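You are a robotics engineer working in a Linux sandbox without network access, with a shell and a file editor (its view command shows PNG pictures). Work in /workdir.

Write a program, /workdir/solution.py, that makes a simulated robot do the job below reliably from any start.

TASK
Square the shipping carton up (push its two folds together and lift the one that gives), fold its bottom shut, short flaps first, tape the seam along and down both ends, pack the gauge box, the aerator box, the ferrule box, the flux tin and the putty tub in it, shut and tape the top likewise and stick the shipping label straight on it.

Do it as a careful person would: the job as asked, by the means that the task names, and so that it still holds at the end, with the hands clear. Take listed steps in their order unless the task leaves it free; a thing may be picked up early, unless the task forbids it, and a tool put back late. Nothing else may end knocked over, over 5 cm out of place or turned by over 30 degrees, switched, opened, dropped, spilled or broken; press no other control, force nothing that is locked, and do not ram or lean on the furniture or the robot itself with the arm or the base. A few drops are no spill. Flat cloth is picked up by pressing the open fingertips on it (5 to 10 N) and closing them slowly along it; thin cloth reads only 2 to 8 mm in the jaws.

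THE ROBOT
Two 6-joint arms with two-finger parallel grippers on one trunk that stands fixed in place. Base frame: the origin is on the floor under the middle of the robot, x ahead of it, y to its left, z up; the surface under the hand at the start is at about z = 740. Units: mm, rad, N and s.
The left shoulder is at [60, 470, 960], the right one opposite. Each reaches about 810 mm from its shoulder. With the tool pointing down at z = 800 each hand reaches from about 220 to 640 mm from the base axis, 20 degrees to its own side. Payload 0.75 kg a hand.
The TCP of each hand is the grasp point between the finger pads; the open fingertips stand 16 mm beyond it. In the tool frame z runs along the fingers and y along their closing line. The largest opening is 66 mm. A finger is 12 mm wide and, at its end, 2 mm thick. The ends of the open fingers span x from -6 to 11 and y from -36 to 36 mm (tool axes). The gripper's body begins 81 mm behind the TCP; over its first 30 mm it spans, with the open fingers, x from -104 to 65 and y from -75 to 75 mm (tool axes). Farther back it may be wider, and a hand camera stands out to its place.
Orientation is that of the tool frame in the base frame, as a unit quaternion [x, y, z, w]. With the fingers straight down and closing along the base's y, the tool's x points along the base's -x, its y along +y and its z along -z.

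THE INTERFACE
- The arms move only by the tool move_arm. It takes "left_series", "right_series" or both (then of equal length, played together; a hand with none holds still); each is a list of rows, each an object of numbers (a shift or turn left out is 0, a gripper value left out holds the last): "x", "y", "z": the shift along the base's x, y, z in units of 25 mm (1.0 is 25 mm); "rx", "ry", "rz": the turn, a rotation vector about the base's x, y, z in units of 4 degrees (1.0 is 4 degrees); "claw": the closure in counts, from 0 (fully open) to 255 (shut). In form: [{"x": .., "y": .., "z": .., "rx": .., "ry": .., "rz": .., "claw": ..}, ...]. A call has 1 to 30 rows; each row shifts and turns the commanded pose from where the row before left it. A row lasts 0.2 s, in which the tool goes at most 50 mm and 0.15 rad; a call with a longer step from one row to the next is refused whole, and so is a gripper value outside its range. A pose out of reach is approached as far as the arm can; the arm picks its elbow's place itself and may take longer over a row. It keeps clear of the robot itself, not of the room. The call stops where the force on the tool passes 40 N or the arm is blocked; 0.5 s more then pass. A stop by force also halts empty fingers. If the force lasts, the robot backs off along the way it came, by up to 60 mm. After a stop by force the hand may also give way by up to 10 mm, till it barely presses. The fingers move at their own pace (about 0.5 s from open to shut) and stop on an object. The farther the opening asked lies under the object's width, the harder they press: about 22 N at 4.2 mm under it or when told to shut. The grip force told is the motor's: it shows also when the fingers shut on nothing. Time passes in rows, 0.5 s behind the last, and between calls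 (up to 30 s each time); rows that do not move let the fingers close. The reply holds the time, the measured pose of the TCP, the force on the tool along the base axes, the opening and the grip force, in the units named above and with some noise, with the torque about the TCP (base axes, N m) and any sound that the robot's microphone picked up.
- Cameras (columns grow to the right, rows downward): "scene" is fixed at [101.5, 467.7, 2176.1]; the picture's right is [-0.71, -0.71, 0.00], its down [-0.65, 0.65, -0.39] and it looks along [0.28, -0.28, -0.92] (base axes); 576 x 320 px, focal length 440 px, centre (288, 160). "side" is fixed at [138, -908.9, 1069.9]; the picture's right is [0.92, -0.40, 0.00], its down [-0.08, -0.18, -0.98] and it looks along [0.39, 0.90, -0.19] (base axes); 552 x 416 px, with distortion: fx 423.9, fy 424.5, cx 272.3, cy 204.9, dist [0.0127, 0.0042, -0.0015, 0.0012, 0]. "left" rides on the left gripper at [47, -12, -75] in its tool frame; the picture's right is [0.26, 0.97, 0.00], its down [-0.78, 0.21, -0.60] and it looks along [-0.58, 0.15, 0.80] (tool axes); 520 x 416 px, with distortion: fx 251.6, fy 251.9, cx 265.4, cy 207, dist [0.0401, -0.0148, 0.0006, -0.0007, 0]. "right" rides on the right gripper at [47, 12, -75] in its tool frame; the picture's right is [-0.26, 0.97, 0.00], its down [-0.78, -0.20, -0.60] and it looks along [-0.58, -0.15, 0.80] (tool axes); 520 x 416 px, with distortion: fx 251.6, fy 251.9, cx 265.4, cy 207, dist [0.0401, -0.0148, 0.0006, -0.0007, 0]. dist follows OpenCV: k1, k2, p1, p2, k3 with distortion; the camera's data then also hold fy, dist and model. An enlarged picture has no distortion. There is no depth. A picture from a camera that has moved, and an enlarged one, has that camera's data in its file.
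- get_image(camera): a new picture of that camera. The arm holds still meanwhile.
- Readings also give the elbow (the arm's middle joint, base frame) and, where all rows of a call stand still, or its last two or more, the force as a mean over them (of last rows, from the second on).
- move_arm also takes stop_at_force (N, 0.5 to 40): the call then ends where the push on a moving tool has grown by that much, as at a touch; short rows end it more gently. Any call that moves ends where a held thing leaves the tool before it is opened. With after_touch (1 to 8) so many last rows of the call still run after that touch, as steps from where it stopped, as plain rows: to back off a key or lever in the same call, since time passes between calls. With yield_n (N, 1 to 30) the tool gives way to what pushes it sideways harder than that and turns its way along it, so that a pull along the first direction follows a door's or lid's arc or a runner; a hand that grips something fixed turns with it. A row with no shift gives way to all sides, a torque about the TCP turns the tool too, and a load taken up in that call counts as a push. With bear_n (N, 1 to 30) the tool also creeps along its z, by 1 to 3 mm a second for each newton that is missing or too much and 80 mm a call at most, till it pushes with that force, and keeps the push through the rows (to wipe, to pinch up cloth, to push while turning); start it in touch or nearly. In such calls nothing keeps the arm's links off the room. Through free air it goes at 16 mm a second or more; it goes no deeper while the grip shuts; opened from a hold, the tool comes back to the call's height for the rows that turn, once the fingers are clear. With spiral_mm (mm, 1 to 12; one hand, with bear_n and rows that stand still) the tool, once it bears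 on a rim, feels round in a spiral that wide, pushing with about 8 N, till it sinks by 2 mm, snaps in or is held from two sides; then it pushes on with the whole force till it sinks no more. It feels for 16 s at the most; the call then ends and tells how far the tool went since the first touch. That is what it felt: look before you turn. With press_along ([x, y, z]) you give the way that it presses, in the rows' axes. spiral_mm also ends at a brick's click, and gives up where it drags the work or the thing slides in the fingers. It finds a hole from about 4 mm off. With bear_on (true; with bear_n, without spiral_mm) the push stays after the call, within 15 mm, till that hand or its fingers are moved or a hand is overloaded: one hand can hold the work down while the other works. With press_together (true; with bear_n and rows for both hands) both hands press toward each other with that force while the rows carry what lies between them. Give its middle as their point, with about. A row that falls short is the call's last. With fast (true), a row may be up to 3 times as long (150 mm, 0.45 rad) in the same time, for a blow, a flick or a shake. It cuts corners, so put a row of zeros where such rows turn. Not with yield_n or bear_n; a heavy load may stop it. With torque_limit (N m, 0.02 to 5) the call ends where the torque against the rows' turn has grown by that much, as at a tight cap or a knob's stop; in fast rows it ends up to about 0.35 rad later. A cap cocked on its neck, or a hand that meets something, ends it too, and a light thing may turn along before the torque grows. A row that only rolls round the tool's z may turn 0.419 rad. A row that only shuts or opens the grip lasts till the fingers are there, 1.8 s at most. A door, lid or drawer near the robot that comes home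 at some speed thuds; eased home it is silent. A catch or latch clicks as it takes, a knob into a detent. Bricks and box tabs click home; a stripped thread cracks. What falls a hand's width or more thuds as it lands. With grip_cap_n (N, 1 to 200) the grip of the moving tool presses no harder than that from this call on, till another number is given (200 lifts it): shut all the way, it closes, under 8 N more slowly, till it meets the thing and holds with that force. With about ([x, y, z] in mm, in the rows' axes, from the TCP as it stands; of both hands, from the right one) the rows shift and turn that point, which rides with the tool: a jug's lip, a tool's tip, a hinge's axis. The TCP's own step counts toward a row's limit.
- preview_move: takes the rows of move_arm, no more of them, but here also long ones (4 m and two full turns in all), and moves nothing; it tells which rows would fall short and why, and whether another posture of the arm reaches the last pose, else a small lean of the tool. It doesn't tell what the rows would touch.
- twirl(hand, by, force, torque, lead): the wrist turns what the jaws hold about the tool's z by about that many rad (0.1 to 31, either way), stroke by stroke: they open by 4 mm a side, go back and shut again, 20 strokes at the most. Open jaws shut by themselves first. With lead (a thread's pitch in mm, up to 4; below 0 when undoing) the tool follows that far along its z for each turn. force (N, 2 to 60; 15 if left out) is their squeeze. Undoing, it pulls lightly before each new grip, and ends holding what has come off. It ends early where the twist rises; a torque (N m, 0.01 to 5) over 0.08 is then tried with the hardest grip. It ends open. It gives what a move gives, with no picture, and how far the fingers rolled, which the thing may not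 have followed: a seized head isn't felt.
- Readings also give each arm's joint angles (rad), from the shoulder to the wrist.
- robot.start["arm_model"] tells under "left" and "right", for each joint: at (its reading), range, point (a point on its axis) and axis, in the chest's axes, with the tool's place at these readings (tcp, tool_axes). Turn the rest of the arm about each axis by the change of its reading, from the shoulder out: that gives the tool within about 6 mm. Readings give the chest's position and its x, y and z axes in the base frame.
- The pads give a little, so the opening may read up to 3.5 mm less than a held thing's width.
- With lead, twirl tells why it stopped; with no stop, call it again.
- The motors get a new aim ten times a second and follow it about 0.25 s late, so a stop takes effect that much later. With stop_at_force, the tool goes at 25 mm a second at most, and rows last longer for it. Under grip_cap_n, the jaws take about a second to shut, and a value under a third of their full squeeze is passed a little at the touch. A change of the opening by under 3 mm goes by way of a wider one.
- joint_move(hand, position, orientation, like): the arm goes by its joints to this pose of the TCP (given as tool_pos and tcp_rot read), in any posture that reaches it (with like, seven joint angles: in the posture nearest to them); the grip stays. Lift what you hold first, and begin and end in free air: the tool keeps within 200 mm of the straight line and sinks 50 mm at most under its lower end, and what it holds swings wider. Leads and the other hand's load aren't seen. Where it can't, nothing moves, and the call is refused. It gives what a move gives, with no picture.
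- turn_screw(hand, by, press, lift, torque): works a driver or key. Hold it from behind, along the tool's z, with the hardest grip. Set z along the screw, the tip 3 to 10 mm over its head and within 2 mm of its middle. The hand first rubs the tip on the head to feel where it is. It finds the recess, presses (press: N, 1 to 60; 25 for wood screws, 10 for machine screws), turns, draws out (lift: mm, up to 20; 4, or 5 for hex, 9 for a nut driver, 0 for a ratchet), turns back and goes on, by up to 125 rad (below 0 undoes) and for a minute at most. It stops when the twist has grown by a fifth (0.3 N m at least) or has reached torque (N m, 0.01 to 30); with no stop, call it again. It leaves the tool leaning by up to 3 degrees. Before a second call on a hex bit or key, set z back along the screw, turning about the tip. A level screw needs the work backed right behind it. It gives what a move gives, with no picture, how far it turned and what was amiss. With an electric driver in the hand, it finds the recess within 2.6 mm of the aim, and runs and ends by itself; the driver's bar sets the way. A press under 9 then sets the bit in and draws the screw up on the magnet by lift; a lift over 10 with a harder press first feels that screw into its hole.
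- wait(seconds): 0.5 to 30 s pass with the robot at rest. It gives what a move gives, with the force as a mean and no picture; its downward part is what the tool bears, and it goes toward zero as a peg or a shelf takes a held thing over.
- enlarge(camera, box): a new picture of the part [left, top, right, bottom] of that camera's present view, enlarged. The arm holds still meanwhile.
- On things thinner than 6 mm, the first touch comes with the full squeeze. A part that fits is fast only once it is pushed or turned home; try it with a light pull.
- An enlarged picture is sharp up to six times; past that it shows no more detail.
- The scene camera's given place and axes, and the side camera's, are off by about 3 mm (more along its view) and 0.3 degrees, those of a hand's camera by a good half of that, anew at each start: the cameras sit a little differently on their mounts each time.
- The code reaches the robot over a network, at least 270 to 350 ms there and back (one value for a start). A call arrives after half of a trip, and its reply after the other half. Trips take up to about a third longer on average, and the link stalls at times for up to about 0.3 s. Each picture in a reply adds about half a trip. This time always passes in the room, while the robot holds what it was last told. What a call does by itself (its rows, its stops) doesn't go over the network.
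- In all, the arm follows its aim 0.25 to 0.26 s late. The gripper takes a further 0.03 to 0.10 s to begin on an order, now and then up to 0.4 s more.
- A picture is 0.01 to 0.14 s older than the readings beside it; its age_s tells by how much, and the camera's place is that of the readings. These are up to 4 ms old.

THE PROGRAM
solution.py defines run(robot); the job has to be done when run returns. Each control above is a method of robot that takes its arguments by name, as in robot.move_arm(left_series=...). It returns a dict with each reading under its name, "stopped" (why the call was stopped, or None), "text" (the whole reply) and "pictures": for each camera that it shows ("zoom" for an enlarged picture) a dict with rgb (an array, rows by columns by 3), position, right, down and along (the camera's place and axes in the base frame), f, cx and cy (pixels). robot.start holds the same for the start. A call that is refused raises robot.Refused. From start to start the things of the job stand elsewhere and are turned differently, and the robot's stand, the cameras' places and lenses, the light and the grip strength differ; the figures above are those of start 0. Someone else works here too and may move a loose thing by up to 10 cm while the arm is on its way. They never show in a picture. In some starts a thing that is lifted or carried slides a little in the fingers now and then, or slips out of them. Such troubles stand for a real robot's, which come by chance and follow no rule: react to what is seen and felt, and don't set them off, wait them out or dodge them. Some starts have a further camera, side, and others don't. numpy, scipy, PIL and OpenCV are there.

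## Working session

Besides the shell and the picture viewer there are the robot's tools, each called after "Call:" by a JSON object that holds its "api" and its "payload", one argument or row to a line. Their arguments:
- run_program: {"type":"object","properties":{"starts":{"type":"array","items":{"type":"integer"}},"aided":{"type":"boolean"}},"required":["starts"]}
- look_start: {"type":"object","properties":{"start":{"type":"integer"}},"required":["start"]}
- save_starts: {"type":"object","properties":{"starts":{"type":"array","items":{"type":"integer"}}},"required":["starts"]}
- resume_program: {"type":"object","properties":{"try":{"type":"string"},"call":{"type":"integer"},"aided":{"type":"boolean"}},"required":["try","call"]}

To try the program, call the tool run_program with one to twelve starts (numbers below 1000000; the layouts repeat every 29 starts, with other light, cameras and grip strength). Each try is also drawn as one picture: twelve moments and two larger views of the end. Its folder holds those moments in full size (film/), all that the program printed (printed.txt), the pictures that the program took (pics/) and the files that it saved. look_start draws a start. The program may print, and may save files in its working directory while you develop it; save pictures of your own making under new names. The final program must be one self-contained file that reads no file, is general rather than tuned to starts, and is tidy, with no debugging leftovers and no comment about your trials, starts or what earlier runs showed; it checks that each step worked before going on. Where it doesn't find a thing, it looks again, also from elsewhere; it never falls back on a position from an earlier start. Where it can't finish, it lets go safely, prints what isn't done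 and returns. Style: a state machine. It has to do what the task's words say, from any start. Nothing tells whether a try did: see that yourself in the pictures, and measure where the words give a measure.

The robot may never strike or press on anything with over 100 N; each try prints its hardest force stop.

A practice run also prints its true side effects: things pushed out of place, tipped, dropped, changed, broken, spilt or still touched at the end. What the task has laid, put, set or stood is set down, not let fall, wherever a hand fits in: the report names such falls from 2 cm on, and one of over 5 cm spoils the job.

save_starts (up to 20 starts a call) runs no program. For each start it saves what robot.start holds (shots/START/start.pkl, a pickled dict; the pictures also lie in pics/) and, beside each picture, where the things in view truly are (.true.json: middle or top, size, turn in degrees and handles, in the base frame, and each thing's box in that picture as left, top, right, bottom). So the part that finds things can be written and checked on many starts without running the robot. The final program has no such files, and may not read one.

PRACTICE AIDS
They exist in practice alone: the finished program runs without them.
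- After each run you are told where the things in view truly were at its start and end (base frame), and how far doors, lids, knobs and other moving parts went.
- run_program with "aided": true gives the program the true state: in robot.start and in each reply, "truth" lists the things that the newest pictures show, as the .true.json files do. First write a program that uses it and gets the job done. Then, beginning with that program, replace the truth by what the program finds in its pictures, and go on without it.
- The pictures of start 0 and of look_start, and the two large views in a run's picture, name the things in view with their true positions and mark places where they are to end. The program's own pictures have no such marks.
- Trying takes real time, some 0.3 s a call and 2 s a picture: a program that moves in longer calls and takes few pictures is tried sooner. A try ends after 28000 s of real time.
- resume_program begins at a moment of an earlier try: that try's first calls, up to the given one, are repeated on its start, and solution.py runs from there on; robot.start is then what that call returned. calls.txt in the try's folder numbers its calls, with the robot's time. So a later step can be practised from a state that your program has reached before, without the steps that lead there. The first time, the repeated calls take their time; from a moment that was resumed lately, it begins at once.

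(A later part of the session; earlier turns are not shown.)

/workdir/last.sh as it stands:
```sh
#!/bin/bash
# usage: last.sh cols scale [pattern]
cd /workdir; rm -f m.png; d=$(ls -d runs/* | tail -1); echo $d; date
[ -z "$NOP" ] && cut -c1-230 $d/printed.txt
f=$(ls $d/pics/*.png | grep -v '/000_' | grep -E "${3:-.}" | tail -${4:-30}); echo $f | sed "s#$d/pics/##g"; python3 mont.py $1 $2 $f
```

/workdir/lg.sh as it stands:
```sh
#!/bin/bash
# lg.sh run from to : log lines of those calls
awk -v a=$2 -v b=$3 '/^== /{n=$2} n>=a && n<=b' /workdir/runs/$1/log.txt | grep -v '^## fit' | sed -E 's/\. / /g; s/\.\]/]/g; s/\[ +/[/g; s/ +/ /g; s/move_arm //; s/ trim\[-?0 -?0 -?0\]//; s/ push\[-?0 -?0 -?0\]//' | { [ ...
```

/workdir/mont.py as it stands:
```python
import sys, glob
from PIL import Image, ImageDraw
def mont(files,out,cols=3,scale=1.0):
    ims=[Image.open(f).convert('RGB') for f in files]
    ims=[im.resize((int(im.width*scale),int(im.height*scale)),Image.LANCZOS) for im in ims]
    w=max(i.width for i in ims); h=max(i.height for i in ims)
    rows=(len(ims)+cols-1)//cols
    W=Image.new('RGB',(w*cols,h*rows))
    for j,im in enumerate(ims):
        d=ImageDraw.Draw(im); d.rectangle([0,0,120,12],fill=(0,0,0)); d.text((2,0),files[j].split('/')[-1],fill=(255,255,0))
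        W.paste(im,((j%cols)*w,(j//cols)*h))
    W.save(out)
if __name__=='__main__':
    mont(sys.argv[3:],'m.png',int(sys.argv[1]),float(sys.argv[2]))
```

Call:
{"api": "resume_program", "payload": {
  "try": "047_start6",
  "call": 98,
  "aided": true
}}

```text
start 6: the program ran to its end; ended at 281 s after 51 calls; force stops 1, the hardest at 40 N; side effects: none; picture: runs/051_start6/film.png
truly, at the start (base frame, mm): shipping carton middle [425.0, 85.0, 742.0], turned -90.0 degrees; gauge box middle [303.0, 319.0, 758.0], turned -156.0 degrees; shipping carton inside top [380.0, 85.0, 828.0], turned -90.0 degrees; aerator box middle [304.0, 497.0, 755.0], turned 56.0 degrees; ferrule box middle [638.0, 124.0, 754.0], turned -123.0 degrees; flux tin middle [430.0, 446.0, 752.0], turned 71.0 degrees; putty tub middle [513.0, 296.0, 759.0], turned 10.0 degrees; shipping label middle [645.0, -275.0, 815.0], turned -90.0 degrees; shipping carton back bottom flap middle [331.0, -85.0, 752.0], turned to 0.0 degrees (shut 90.0, open 0.0); shipping carton front bottom flap middle [331.0, 85.0, 742.0], turned to 0.0 degrees (shut 90.0, open 0.0); shipping carton left bottom flap middle [335.0, 120.0, 749.0], turned to 0.0 degrees (shut 90.0, open 0.0); shipping carton right bottom flap middle [335.0, -120.0, 745.0], turned to -0.0 degrees (shut 90.0, open 0.0); shipping carton back wall middle [425.0, -85.0, 752.0], turned to 178.0 degrees (shut 90.0, open 0.0); shipping carton left wall middle [425.0, 120.0, 749.0], turned to 2.0 degrees (shut 90.0, open 0.0); shipping carton right wall middle [425.0, -120.0, 745.0], turned to 2.0 degrees (shut 90.0, open 0.0); shipping carton back top flap middle [519.0, -85.0, 752.0], turned to 0.0 degrees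 (shut 90.0, open 0.0)
truly, at the end (base frame, mm): gauge box middle [303.0, 319.0, 758.0], turned -156.0 degrees; shipping carton inside top [390.0, 108.0, 828.0], turned -90.0 degrees; aerator box middle [304.0, 497.0, 755.0], turned 56.0 degrees; ferrule box middle [347.0, 425.0, 754.0], turned -91.0 degrees; flux tin middle [430.0, 446.0, 752.0], turned 71.0 degrees; putty tub middle [513.0, 296.0, 759.0], turned 10.0 degrees; shipping label middle [645.0, -275.0, 815.0], turned -90.0 degrees; shipping carton left wall middle [435.0, 144.0, 758.0], turned to 8.4 degrees (shut 90.0, open 0.0); shipping carton left bottom flap middle [345.0, 144.0, 758.0], turned to 0.1 degrees (shut 90.0, open 0.0); shipping carton left top flap middle [525.0, 144.0, 758.0], turned to 0.0 degrees (shut 90.0, open 0.0); shipping carton front bottom flap middle [341.0, 108.0, 742.0], turned to 0.0 degrees (shut 90.0, open 0.0); shipping carton front top flap middle [528.0, 107.0, 742.0], turned to 0.2 degrees (shut 90.0, open 0.0); shipping carton right wall middle [434.0, -97.0, 754.0], turned to 8.4 degrees (shut 90.0, open 0.0); shipping carton back wall middle [434.0, -61.0, 770.0], turned to 171.6 degrees (shut 90.0, open 0.0); shipping carton right bottom flap middle [344.0, -96.0, 755.0], turned to 0.6 degrees (shut 90.0, open 0.0); shipping carton right top flap middle [524.0, -97.0, 754.0], turned to 0.1 degrees (shut 90.0, open 0.0)
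truly, parts that move: shipping carton back bottom flap turns from 90 (shut) to 0 (open) degrees: 0 at the start, -1.7 to 0.2 on the way, -1 at the end; shipping carton front bottom flap turns from 90 (shut) to 0 (open) degrees: 0 at the start, 0 to 0.1 on the way, 0 at the end; shipping carton left bottom flap turns from 90 (shut) to 0 (open) degrees: 0 at the start, 0 to 0.1 on the way, 0.1 at the end; shipping carton right bottom flap turns from 90 (shut) to 0 (open) degrees: -0 at the start, -0.2 to 3.8 on the way, 0.6 at the end; shipping carton back wall turns from 90 (shut) to 0 (open) degrees: 178 at the start, 128.1 to 178 on the way, 171.6 at the end; shipping carton left wall turns from 90 (shut) to 0 (open) degrees: 2 at the start, 2 to 51.9 on the way, 8.4 at the end; shipping carton right wall turns from 90 (shut) to 0 (open) degrees: 2 at the start, 2 to 51.9 on the way, 8.4 at the end; shipping carton back top flap turns from 90 (shut) to 0 (open) degrees: 0 at the start, 0 to 0.2 on the way, 0.2 at the end
[98] resumed 047_start6 square@98 0.9
[149] TROUBLE square the carton has not opened bb=-1 lw=8 [[434.0, 108.0, 742.0], -90.0, 0]
[149]
```

```bash
cd /workdir && ./lg.sh 051_start6 108 150 | cut -c1-260; NOP=1 ./last.sh 4 0.6 zoom 16
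```

```text
108 6 l t220.8 | l p[432 204 743] miss[-0 2 -1] r2 trim[2 -1 -4] F[-5 4 4] push[-0 -2 -2] w0.0
109 get_image side
110 enlarge side |## lw=2 [[425.0, 85.0, 742.0], -90.0, 0]
111 4 l t223.6 | l p[433 202 742] miss[-1 4 0] r2 trim[2 -1 -4] F[-3 7 18] push[-0 -8 -18] w0.0
112 enlarge side |## lw=2 [[425.0, 85.0, 742.0], -90.0, 0]
113 8 r t226.6 | r p[441 -211 746] miss[-10 5 -4] r1 trim[3 1 -10] F[-7 -12 5] push[0 4 0] w66.0
114 enlarge side |## lw=2 [[425.0, 85.0, 742.0], -90.0, 0]
115 10 r t230.1 | r p[437 -211 760] miss[-5 4 1] r2 trim[3 1 -10] F[-1 -14 -5] push[0 9 0] w66.0
116 enlarge side |## lw=2 [[425.0, 85.0, 742.0], -90.0, 0]
117 2 r t231.9 | r p[437 -210 770] miss[-5 5 2] r2 trim[3 1 -10] F[-1 -15 -5] push[0 9 -1] w66.0
118 enlarge side |## lw=2 [[425.0, 85.0, 742.0], -90.0, 0]
119 2 r t233.8 | r p[436 -207 785] miss[-4 8 1] r2 trim[-0 4 -8] F[8 -12 -3] push[0 8 -1] w66.0
120 enlarge side |## lw=2 [[425.0, 85.0, 742.0], -90.0, 0]
121 2 r t235.7 | r p[437 -204 797] miss[-5 15 4] r2 trim[-2 8 -8] F[6 -17 -2] push[0 8 -1] w66.0
122 enlarge side |## lw=2 [[425.0, 85.0, 742.0], -90.0, 0]
123 3 r t237.8 | r p[443 -196 816] miss[-11 21 3] r2 trim[-6 17 -5] F[5 -27 2] push[0 7 -2] w66.0
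124 enlarge side |## lw=2 [[425.0, 85.0, 742.0], -90.0, 0]
125 3 r t239.9 | r p[449 -188 828] miss[-17 34 8] r6 trim[-11 28 -3] F[2 -2 -1] push[0 6 -2] w66.0 | !! stopped in row 3 (right hand): the arm was blocked; the commanded pose is now the measured one
126 1 l t241.1 | l p[431 208 740] miss[1 -1 2] r1 F[8 -1 -0] push[-0 -8 -18] w0.0
127 enlarge side |## lw=19 [[425.0, 85.0, 742.0], -90.0, 0]
128 5 r t243.6 | r p[437 -162 838] miss[-5 7 -2] r1 F[6 -8 1] push[0 6 -2] w65.9
129 enlarge side |## lw=40 [[425.0, 89.0, 742.0], -92.0, 0]
130 3 r t245.7 | r p[439 -133 864] miss[-7 2 -12] r2 trim[-3 4 -1] F[-3 -12 6] push[0 5 -2] w66.0
131 enlarge side |## lw=52 [[427.0, 93.0, 742.0], -92.0, 0]
132 4 r t247.9 | r p[421 -87 862] miss[11 -12 5] r1 trim[-7 6 -9] F[-7 -7 2] push[0 5 -2] w66.0
133 enlarge side |## lw=39 [[429.0, 96.0, 772.0], -91.0, 15]
134 3 r t249.9 | r p[426 -67 874] miss[6 -4 3] r1 trim[-1 -1 -5] F[-7 -6 -0] push[0 5 -3] w66.0
135 enlarge side |## lw=36 [[431.0, 99.0, 782.0], -90.0, 20]
136 3 r t252.0 | r p[429 -41 879] miss[4 -1 2] r1 trim[3 -4 -4] F[-7 -6 1] push[0 4 -3] w66.0
137 enlarge side |## lw=40 [[432.0, 101.0, 789.0], -89.0, 23]
138 3 r t253.9 | r p[438 -20 881] miss[-5 7 -2] r1 trim[6 -5 -2] F[-8 -13 5] push[0 4 -3] w66.0
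139 enlarge side |## lw=38 [[434.0, 105.0, 798.0], -88.0, 28]
140 3 r t256.2 | r p[459 -18 872] miss[-25 34 -1] r3 trim[2 -1 -3] F[3 2 -1] push[0 4 -4] w65.9 | !! stopped in row 3 (right hand): the force on the tool passed its limit at 40 N (the readings are from after the stop); the commanded pose is now the measured on
141 2 l t257.4 | l p[437 218 740] miss[-5 -12 2] r1 F[-9 22 24] push[-0 -8 -18] w0.0
142 enlarge side |## bb=-1 lw=41 rb=3 [[444.0, 108.0, 793.0], -85.0, 25]
143 5 r t259.8 | r p[466 -15 883] miss[-33 30 -12] r3 F[-6 -29 12] push[0 4 -4] w66.0
144 enlarge side |## bb=-2 lw=38 rb=4 [[446.0, 111.0, 800.0], -84.0, 28]
145 wait t273.1
146 17 rl t277.5 | l p[432 206 741] miss[-1 2 1] r1 F[-4 2 1] push[-0 -0 -4] w0.0 | r p[436 -125 855] miss[-4 -5 -4] r2 trim[3 1 -10] F[8 5 -4] w66.0
147 enlarge side |## bb=-1 lw=29 rb=1 [[434.0, 88.0, 772.0], -89.0, 14]
148 6 rl t280.2 | l p[436 252 896] miss[-4 6 -4] r1 F[0 1 -6] w0.0 | r p[437 -185 988] miss[-5 -6 -6] r2 trim[3 1 -10] F[-0 0 -5] w66.0
149 enlarge scene |## spot carton True [442 107.2 -90.7 11.8] true [434.0, 108.0, 742.0] -90.0 |## TROUBLE square the carton has not opened bb=-1 lw=8 [[434.0, 108.0, 742.0], -90.0, 0] |## 
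runs/051_start6
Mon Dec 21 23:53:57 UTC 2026
146_zoom.png 148_zoom.png 150_zoom.png 152_zoom.png 154_zoom.png 157_zoom.png 160_zoom.png 162_zoom.png 164_zoom.png 166_zoom.png 168_zoom.png 170_zoom.png 174_zoom.png 176_zoom.png 180_zoom.png 182_zoom.png
```

View /workdir/m.png

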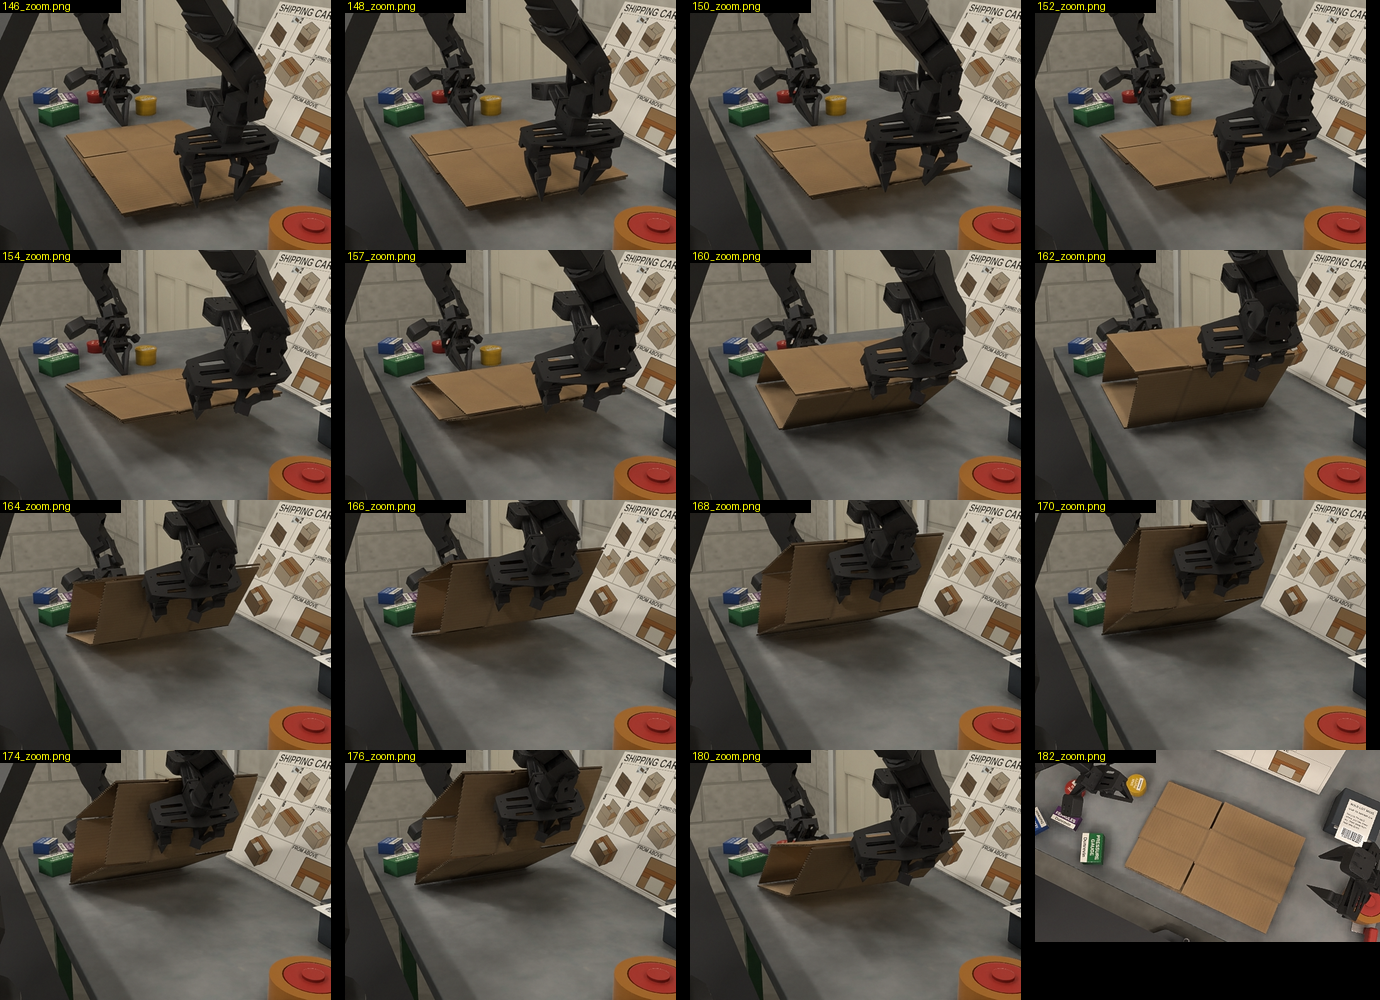

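```bash
cd /workdir && wc -l fin/*.py
```

```text
   132 fin/a_base.py
   109 fin/b_kin.py
   281 fin/c_rig.py
   102 fin/d_things.py
    84 fin/dev.py
   183 fin/e_sight.py
   244 fin/f_eye.py
   195 fin/g_items.py
   204 fin/h_square.py
   116 fin/i_fold.py
    71 fin/j_turn.py
   123 fin/k_tape.py
    58 fin/l_label.py
   130 fin/y_job.py
  2032 total
```

```bash
cd /workdir && cat fin/a_base.py fin/b_kin.py fin/c_rig.py
```

```text
import copy
import itertools
import math
from collections import namedtuple

import cv2
import numpy as np
from scipy.ndimage import map_coordinates
from scipy.optimize import least_squares
from scipy.spatial.transform import Rotation

# ---------------------------------------------------------------- geometry (mm, degrees, N)

TABLE = 740.0
SIDES = LEFT, RIGHT = 'left', 'right'
SIGN, OTHER = {LEFT: 1.0, RIGHT: -1.0}, {LEFT: RIGHT, RIGHT: LEFT}
X, Y, Z = np.eye(3)
ZERO = np.zeros(3)
TIP = 16.0 * Z
CUBE = np.array(list(itertools.product((-1.0, 1.0), repeat=3)))

# Where a hand is to be, the force it is to push with there, and its opening (None: as it is).
Pose = namedtuple('Pose', 'p R push gap', defaults=(ZERO, None))
Box = namedtuple('Box', 'centre R half')


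class Trouble(Exception):
    """A step did not go as planned."""


def vec(*a):
    return np.array(a, float)


def norm(v):
    return float(np.linalg.norm(v))


def unit(v):
    return np.asarray(v, float) / norm(v)


def sin(deg):
    return math.sin(math.radians(deg))


def cos(deg):
    return math.cos(math.radians(deg))


def heading(deg):
    return vec(cos(deg), sin(deg), 0)


def bearing(v):
    return math.degrees(math.atan2(v[1], v[0]))


def wrap(deg, period=360):
    return (deg + period / 2) % period - period / 2


def level(p, z):
    return vec(p[0], p[1], z)


def spin(w):
    """The rotation by the vector w (rad)."""
    return cv2.Rodrigues(np.asarray(w, float))[0]


def rot(axis, deg):
    return spin(unit(axis) * math.radians(deg))


def turn_between(A, B):
    """The rotation vector (rad) that takes A to B."""
    return Rotation.from_matrix(B @ A.T).as_rotvec()


def angle(A, B):
    return math.degrees(math.acos(np.clip((np.trace(B @ A.T) - 1) / 2, -1, 1)))


def aim(z, y=None, x=None):
    """The tool's orientation with the fingers along z and the closing line near y, or its x near x."""
    z = unit(z)
    x = unit(np.cross(np.cross(z, x) if y is None else y, z))
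    return np.column_stack([x, np.cross(z, x), z])


def lean(way, dip):
    """Fingers pointing along a level direction and down by dip, closing level, the camera below."""
    return aim(way * cos(dip) - Z * sin(dip), x=-way * sin(dip) - Z * cos(dip))


def touch(point, R, tip=TIP, push=ZERO, gap=None):
    """The pose that brings a point of the tool to a point of the room."""
    return Pose(point - R @ np.asarray(tip, float), R, push, gap)


def shifted(pose, by):
    return Pose(pose.p + by, pose.R, ZERO, pose.gap)


def blend(a, b, t, point=ZERO):
    """The pose at t on the way from a to b, on which the given point of the tool goes straight."""
    R = spin(turn_between(a.R, b.R) * t) @ a.R
    p = (a.p + a.R @ point) * (1 - t) + (b.p + b.R @ point) * t - R @ point
    return Pose(p, R, a.push * (1 - t) + b.push * t, b.gap)


def upright(centre, yaw, size):
    return Box(np.asarray(centre, float), rot(Z, yaw), np.asarray(size, float) / 2)


def corners(box):
    return box.centre + (CUBE * box.half) @ box.R.T


def bounds(points):
    """The box round a symmetric set of points."""
    centre = points.mean(0)
    R = np.linalg.svd(points - centre, full_matrices=False)[2].T
    return Box(centre, R, np.abs((points - centre) @ R).max(0))


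def distance(points, box):
    """Signed distance of points from a box."""
    q = np.abs((points - box.centre) @ box.R) - box.half
    return np.linalg.norm(np.maximum(q, 0), axis=-1) + np.minimum(q.max(-1), 0)


# ---------------------------------------------------------------- the arm's shape and joints (rad)

UPPER, UPPER_BEND, FORE, HAND = 305.9, 0.1974, 300.0, 199.7
Q_MIN = vec(-3.054, -1.815, 0.035, -3.054, -1.833, -3.054)
Q_MAX = vec(3.054, 1.222, 3.107, 3.054, 2.199, 3.054)
TRUNK = upright((0, 0, 410), 0, (310, 1200, 820))
# Balls (x, y, z, radius) that fill a finger, from its pad outward, and the rest of the hand.
FINGER_BALLS = np.array([[2.5, 1, 10, 6], [1, 2, -12, 13], [0, 4, -46, 25]], float)
HAND_BALLS = np.array([[x, y, -85, 17] for x in (-14, 14) for y in (-58, -29, 0, 29, 58)]
                      + [[0, 0, -125, 35], [0, 0, -165, 35], [0, 0, -200, 42],
                         [-55, 0, -107, 27], [-86, 0, -107, 27], [47, 0, -78, 22]], float)


def shoulder(h):
    return vec(60, 470 * SIGN[h], 960)


def about_y(a):
    c, s = math.cos(a), math.sin(a)
    return np.array([[c, 0, s], [0, 1, 0], [-s, 0, c]])


def about_z(a):
    c, s = math.cos(a), math.sin(a)
    return np.array([[c, -s, 0], [s, c, 0], [0, 0, 1]])


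def forward(h, q):
    """The TCP, the tool's orientation, the joints' axes and a point on each of them."""
    m, s = -SIGN[h], shoulder(h)
    A = about_z(m * q[0])
    elbow = s + A @ about_y(q[1] + UPPER_BEND)[:, 2] * UPPER
    B = A @ about_y(q[1] + q[2])
    wrist = elbow + B[:, 2] * FORE
    C = B @ about_z(m * q[3])
    R = C @ about_y(q[4]) @ about_z(m * q[5])
    axes = np.array([m * Z, A[:, 1], A[:, 1], m * B[:, 2], C[:, 1], m * R[:, 2]])
    return wrist + R[:, 2] * HAND, R, axes, np.array([s, s, elbow, wrist, wrist, wrist])


def postures(h, pose):
    """The two sets of joint angles for a pose; the arm is stretched where the pose is too far."""
    m = -SIGN[h]
    w = pose.p - pose.R[:, 2] * HAND - shoulder(h)
    d = min(max(norm(w), 60), UPPER + FORE - 0.5)
    yaw, slope = math.atan2(w[1], w[0]), math.atan2(math.hypot(w[0], w[1]), w[2])
    upper = slope - math.acos((d * d + UPPER ** 2 - FORE ** 2) / (2 * d * UPPER))
    fore = slope + math.acos((d * d + FORE ** 2 - UPPER ** 2) / (2 * d * FORE))
    W = (about_z(yaw) @ about_y(fore)).T @ pose.R
    return [vec(m * yaw, upper - UPPER_BEND, fore - upper + UPPER_BEND, m * math.atan2(k * W[1, 2], k * W[0, 2]),
                k * math.acos(min(max(W[2, 2], -1), 1)), m * math.atan2(k * W[2, 1], -k * W[2, 0])) for k in (1, -1)]


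def posture_near(h, pose, q):
    return min((q + wrap(k - q, 2 * math.pi) for k in postures(h, pose)), key=lambda k: np.abs(k - q).sum())


def slack(q):
    """How far a posture is from the joints' ends, a stretched elbow and a straight wrist."""
    return min((q - Q_MIN).min(), (Q_MAX - q).min(), abs(q[4]) - 0.1, q[2] - 0.45)


def trace(h, poses, q):
    """The postures, from one near q on, that lead the hand through the poses."""
    found = [posture_near(h, poses[0], q)]
    for a, b in zip(poses, poses[1:]):
        n = 1 + int(max(norm(b.p - a.p) / 40, angle(a.R, b.R) / 10))
        for i in range(1, n + 1):
            found.append(posture_near(h, b if i == n else blend(a, b, i / n), found[-1]))
    return found


def between(a, b):
    """Postures in small steps from a to b, but for one long step in which the wrist passes through straight."""
    if a[4] * b[4] < 0:
        middle = a + (b - a) * a[4] / (a[4] - b[4])
        before, after = (np.r_[middle[:4], math.copysign(0.35, k[4]), middle[5]] for k in (a, b))
        return between(a, before) + [after] + between(after, b)
    n = math.ceil(max(np.abs(b - a)[:3].max() / 0.07, np.abs(b - a).max() / 0.1))
    return [a + (b - a) * i / n for i in range(1, n + 1)]


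def ease(way):
    """The least slack along a list of postures; below zero where the arm cannot follow it."""
    swing = np.abs(np.diff(way, axis=0)).max(initial=0)
    return min(min(map(slack, way)), 0.9 - swing)


def hand_balls(pose, gap, held=()):
    fingers = [(FINGER_BALLS + vec(0, gap / 2, 0, 0)) * vec(1, side, 1, 1) for side in (1, -1)]
    balls = np.vstack([*fingers, HAND_BALLS, *held])
    return np.column_stack([pose.p + balls[:, :3] @ pose.R.T, balls[:, 3]])


def arm_balls(h, q, gap, held=()):
    p, R, _, joints = forward(h, q)
    forearm = [[*(joints[2] * t + joints[3] * (1 - t)), 38] for t in (0.2, 0.4, 0.6, 0.8, 1.0)]
    return np.vstack([hand_balls(Pose(p, R), gap, held), forearm])


def clearance(balls, boxes, others=None):
    """The least distance of balls from boxes and from other balls."""
    least = min([(distance(balls[:, :3], box) - balls[:, 3]).min() for box in boxes], default=1000.0)
    if others is not None:
        apart = np.linalg.norm(balls[:, None, :3] - others[:, :3], axis=2) - balls[:, 3:] - others[:, 3]
        least = min(least, apart.min())
    return least


# ---------------------------------------------------------------- moving the arms

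LAG = np.radians([0.3, 0.6, 0.5, 0.22, 0.18, 0.28])   # by which friction keeps each joint behind its aim
STIFFNESS = vec(70, 220, 220, 35, 65, 12) * 1000      # N mm / rad
SAG = (3.6, 4.0, 5.0)                                 # weight of upper arm, forearm and hand that the motors leave
OPEN = 66.0


class Arm:
    """One arm: what it reads, how far that is off, and what it was last told."""

    def __init__(self, side, reply):
        self.side = side
        self.error = np.zeros(9)   # of the joints' readings (degrees) and of the shoulder's place
        self.let_go()
        self.read(reply)
        self.restart()
        self.told = self.command(self.goal)   # it hangs under its aim from the outset

    def let_go(self):
        self.point, self.weight, self.held = TIP, 0.0, ()

    def read(self, reply):
        h = self.side
        self.joints = np.array(reply[h + '_joint angles'], float)[[0, 1, 3, 4, 5, 6]]
        self.reading = Pose(np.array(reply[h + '_tool_pos'], float),
                            Rotation.from_quat(reply[h + '_tcp_rot']).as_matrix())
        self.width = reply[h + '_gripper_width']

    def correct(self, pose, joints, error=None):
        """The true pose of something that rides on the hand, from the pose read for it."""
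        error = self.error if error is None else error
        p0, R0 = forward(self.side, joints)[:2]
        p1, R1 = forward(self.side, joints + np.radians(error[:6]))[:2]
        D = R1 @ R0.T
        return Pose(p1 + error[6:] + D @ (pose.p - p0), D @ pose.R)

    def recalibrate(self, error):
        self.q = self.q + np.radians(error - self.error)[:6]
        self.error = error
        self.goal = self.pose_in(self.q)

    def pose_in(self, q):
        p, R = forward(self.side, q)[:2]
        return Pose(p + self.error[6:], R)

    def pose(self):
        return self.correct(self.reading, self.joints)

    def miss(self):
        """From where the tool's working point is to where it should be."""
        now = self.pose()
        return self.goal.p - now.p + (self.goal.R - now.R) @ self.point

    def restart(self):
        """The robot has made the measured pose the commanded one."""
        self.told, self.goal, self.gap = self.reading, self.pose(), self.width
        self.q = self.joints + np.radians(self.error[:6])
        self.trim, self.play = np.zeros(3), np.zeros(6)

    def balls(self, q=None):
        return arm_balls(self.side, self.q if q is None else q, self.gap, self.held)

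    def command(self, pose):
        """The pose to ask for so that the soft arm gets to this one and pushes as wanted."""
        q = posture_near(self.side, Pose(pose.p + self.trim - self.error[6:], pose.R), self.q)
        self.play = np.clip(self.play + (q - self.q) / math.radians(0.4), -1, 1)
        self.q = q
        p, R, axes, joints = forward(self.side, q)
        torque = np.cross(axes, p + R @ self.point - joints) @ pose.push
        loads = [((joints[1] + joints[2]) / 2, SAG[0], 2), ((joints[2] + joints[3]) / 2, SAG[1], 3),
                 (joints[3] + 90 * R[:, 2], SAG[2], 6), (p + R @ self.point / 2, self.weight, 6)]
        for centre, weight, n in loads:
            torque[:n] += np.cross(axes[:n], centre - joints[:n])[:, 2] * weight
        return Pose(*forward(self.side, q - np.radians(self.error[:6]) + LAG * self.play + torque / STIFFNESS)[:2])

    def row(self, pose):
        """The next row of move_arm on the way to a pose."""
        want = self.command(pose)
        shift, turn = want.p - self.told.p, turn_between(self.told.R, want.R)
        shift *= min(1, 49 / (norm(shift) + 1e-9))
        turn *= min(1, 0.148 / (norm(turn) + 1e-9))
        self.told, self.goal = Pose(self.told.p + shift, spin(turn) @ self.told.R), pose
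        row = dict(zip(('x', 'y', 'z', 'rx', 'ry', 'rz'), map(float, [*shift / 25, *np.degrees(turn) / 4])))
        if pose.gap is not None and abs(pose.gap - self.gap) > 3:
            row['claw'], self.gap = claw(pose.gap), pose.gap
        return row


def claw(gap):
    return round(255 * (1 - min(max(gap, 0), OPEN) / OPEN))


class Rig:
    """Both arms and the cameras; `room` holds the boxes that free moves keep away from."""

    def __init__(self, robot):
        self.robot = robot
        self.arm = {h: Arm(h, robot.start) for h in SIDES}
        self.room = {'trunk': [TRUNK], 'table': [upright((600, 0, TABLE - 200), 0, (800, 1500, 400))]}
        self.heard = []

    def call(self, name, **arguments):
        reply = getattr(self.robot, name)(**arguments)
        for arm in self.arm.values():
            if arm.side + '_tool_pos' in reply:
                arm.read(reply)
        self.heard += [line[7:] for line in reply['text'].split('\n') if line.startswith('heard')]
        return reply

    def send(self, series):
        """Plays rows; says why they were cut short, if they were."""
        for i in range(0, len(next(iter(series.values()))), 30):
            reply = self.call('move_arm', **{h + '_series': rows[i:i + 30] for h, rows in series.items()})
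            why = reply['stopped'] or ('out of reach' if 'out of reach' in reply['text'] else None)
            if why:
                idle = {h: arm.goal for h, arm in self.arm.items() if h not in series and norm(arm.goal.push) > 0}
                for h, arm in self.arm.items():
                    if reply['stopped'] or h in series:
                        arm.restart()
                if idle and reply['stopped']:
                    self.move(idle)
                return why
        return None

    def move(self, paths, step=35, turn=7, still=0, must=True):
        """Leads each hand through its poses, the two in step, by at most step mm and turn degrees a row."""
        paths = {h: [path] if isinstance(path, Pose) else path for h, path in paths.items()}
        series = {h: [] for h in paths}
        for i in range(max(map(len, paths.values()))):
            legs = {h: (self.arm[h].goal, path[min(i, len(path) - 1)], self.arm[h].gap) for h, path in paths.items()}
            n = max(1, *(math.ceil(max((norm(b.p - a.p) + 1.5 * norm(b.push - a.push)) / step, angle(a.R, b.R) / turn))
                         for a, b, _ in legs.values()))
            for h, (a, b, gap) in legs.items():
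                stages = 0 if b.gap is None else max(1, int(abs(b.gap - gap) / 5))
                for k in range(1, n + 1):
                    opening = gap + (b.gap - gap) * (k * stages // n) / stages if stages else None
                    series[h].append(self.arm[h].row(blend(a, b, k / n, self.arm[h].point)._replace(gap=opening)))
        why = self.send({h: rows + [{}] * still for h, rows in series.items()})
        if why and must:
            raise Trouble('a move was cut short: ' + why[:90])
        return not why

    def go(self, h, *poses, **pace):
        return self.move({h: list(poses)}, **pace)

    def shift(self, h, by, **pace):
        return self.go(h, shifted(self.arm[h].goal, by), **pace)

    def settle(self, *hands, rounds=2, within=1.5):
        """Takes out what the free hands are still off their aim."""
        for _ in range(rounds):
            off = [h for h in hands if norm(self.arm[h].miss()) > within]
            if not off:
                return
            for h in off:
                self.nudge(h, self.arm[h].miss())
            self.move({h: self.arm[h].goal for h in off}, still=1)

    def nudge(self, h, by):
        trim = self.arm[h].trim + by
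        self.arm[h].trim = trim * min(1, 30 / (norm(trim) + 1e-9))

    def follow(self, paths, **pace):
        """Like move, but makes up after each pose for what the work has held the hands back by."""
        before = {h: self.arm[h].trim for h in paths}
        for i in range(max(map(len, paths.values()))):
            poses = {h: path[min(i, len(path) - 1)] for h, path in paths.items()}
            if not self.move(poses, must=False, **pace):
                self.move(poses, **pace)
            for h in paths:
                self.nudge(h, 0.6 * self.arm[h].miss())
        for h in paths:
            self.arm[h].trim = before[h]

    def grip(self, gaps):
        """Opens or shuts resting hands; a gap of zero grips hard."""
        for h, gap in gaps.items():
            self.arm[h].gap = gap
        self.send({h: [{'claw': claw(gap)}, {}, {}] for h, gap in gaps.items()})

    def holds(self, h, width):
        return width - 5 < self.arm[h].width < width + 6 and self.arm[h].width > 1

    def clasp(self, h, width):
        """Shuts a hand; tells whether something of that width is in it."""
        self.grip({h: 0})
        return self.holds(h, width)

    def wait(self, seconds):
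        self.call('wait', seconds=seconds)

    def obstacles(self, but=()):
        return [box for name, boxes in self.room.items() if name not in but for box in boxes]

    def rate(self, h, poses, but=None, squeeze=0):
        """The best posture to begin the poses in, and a mark for them that is above zero if they can be done."""
        best = None
        for q in postures(h, poses[0]):
            way = trace(h, poses, q)
            mark = min(ease(way), 0.3)
            if but is not None and mark > 0:
                gap = OPEN if poses[0].gap is None else poses[0].gap
                balls = np.vstack([arm_balls(h, k, gap, self.arm[h].held) for k in way])
                mark = min(mark, (clearance(balls, self.obstacles(but)) + squeeze) / 60)
            mark *= 1 - (0.03 * np.abs(q - self.arm[h].q).sum() + 0.4 * (q[4] < 0)) * np.sign(mark)
            if best is None or mark > best[0]:
                best = mark, q
        return best

    def enter(self, h, *plans, but=None, bias=0.0):
        """Goes through free air to the first pose of the best plan, and tells which that is."""
        marks = [self.rate(h, plan, but) for plan in plans]
        i = max(range(len(plans)), key=lambda k: marks[k][0] - bias * k)
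        if marks[i][0] < -0.08:
            raise Trouble(f'the {h} arm has no good way to do the next move')
        self.travel(h, marks[i][1], plans[i][0].gap)
        return i

    def routes(self, h, q):
        """Lists of postures from the present one to q, the shorter ones first."""
        def raised(k, by):
            p, R = forward(h, k)[:2]
            inward = unit(level(shoulder(h) - p, 0))
            for back in (0, 40, 80, 120):
                high = posture_near(h, Pose(p + by * Z + back * inward, R), k)
                if high[2] > 0.5 and np.abs(high - k).max() < 1.2 and (np.clip(high, Q_MIN, Q_MAX) == high).all():
                    return high
            return k - vec(0, by / 450, 0, 0, 0, 0)

        now = self.arm[h].q
        yield [now, q]
        for a, b in sorted(itertools.product((0, 70, 150, 250), repeat=2), key=sum)[1:]:
            yield [now, raised(now, a), raised(q, b), q]
        for a, yaw in itertools.product((70, 150), ((now[0] + q[0]) / 2, 0.2)):
            start, end = raised(now, a), raised(q, a)
            yield [now, start, vec(yaw, -0.6, 1.9, *start[3:]), vec(yaw, -0.6, 1.9, *end[3:]), end, q]

    def travel(self, h, q, gap=None):
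        """Takes the arm to a posture by a way that keeps clear of the room and of the other arm."""
        arm, other, boxes = self.arm[h], self.arm[OTHER[h]].balls(), self.obstacles()
        ends = [clearance(arm.balls(k), boxes, other) for k in (arm.q, q)]
        best = None
        for route in self.routes(h, q):
            way = [k for a, b in zip(route, route[1:]) for k in between(a, b)]
            room = [clearance(arm.balls(k), boxes, other) - min(25, ends[0] + 4 * i, ends[1] + 4 * (len(way) - 1 - i))
                    for i, k in enumerate(way)]
            if best is None or min(room, default=0) > best[0]:
                best = min(room, default=0), way
            if best[0] > -3:
                break
        if best[0] < -20:
            raise Trouble(f'no free way for the {h} arm')
        arm.trim = np.zeros(3)
        for bent_up, way in itertools.groupby(best[1] or [q], key=lambda k: k[4] > 0):
            way = list(way)
            if bent_up != (arm.q[4] > 0):
                self.jump(h, way[0])
            if not self.go(h, *map(arm.pose_in, way), step=48, turn=8.4, must=False) or np.abs(arm.joints - way[-1]).max() > 0.5:
                self.jump(h, way[-1])
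        if gap is not None and abs(gap - arm.gap) > 3:
            self.grip({h: gap})

    def jump(self, h, q):
        """Lets the robot itself find the way to a posture."""
        arm = self.arm[h]
        arm.q, pose = q, arm.pose_in(q)
        want = arm.command(pose)
        try:
            reply = self.call('joint_move', hand=h, position=want.p.tolist(), like=np.insert(q, 2, 0).tolist(),
                              orientation=Rotation.from_matrix(want.R).as_quat().tolist())
        except self.robot.Refused as refusal:
            arm.q = arm.joints + np.radians(arm.error[:6])
            raise Trouble(f'the {h} arm cannot get there: {refusal}')
        arm.told, arm.goal = want, pose
        if reply['stopped']:
            for each in self.arm.values():
                each.restart()
            raise Trouble('a move was cut short: ' + reply['stopped'][:90])
```

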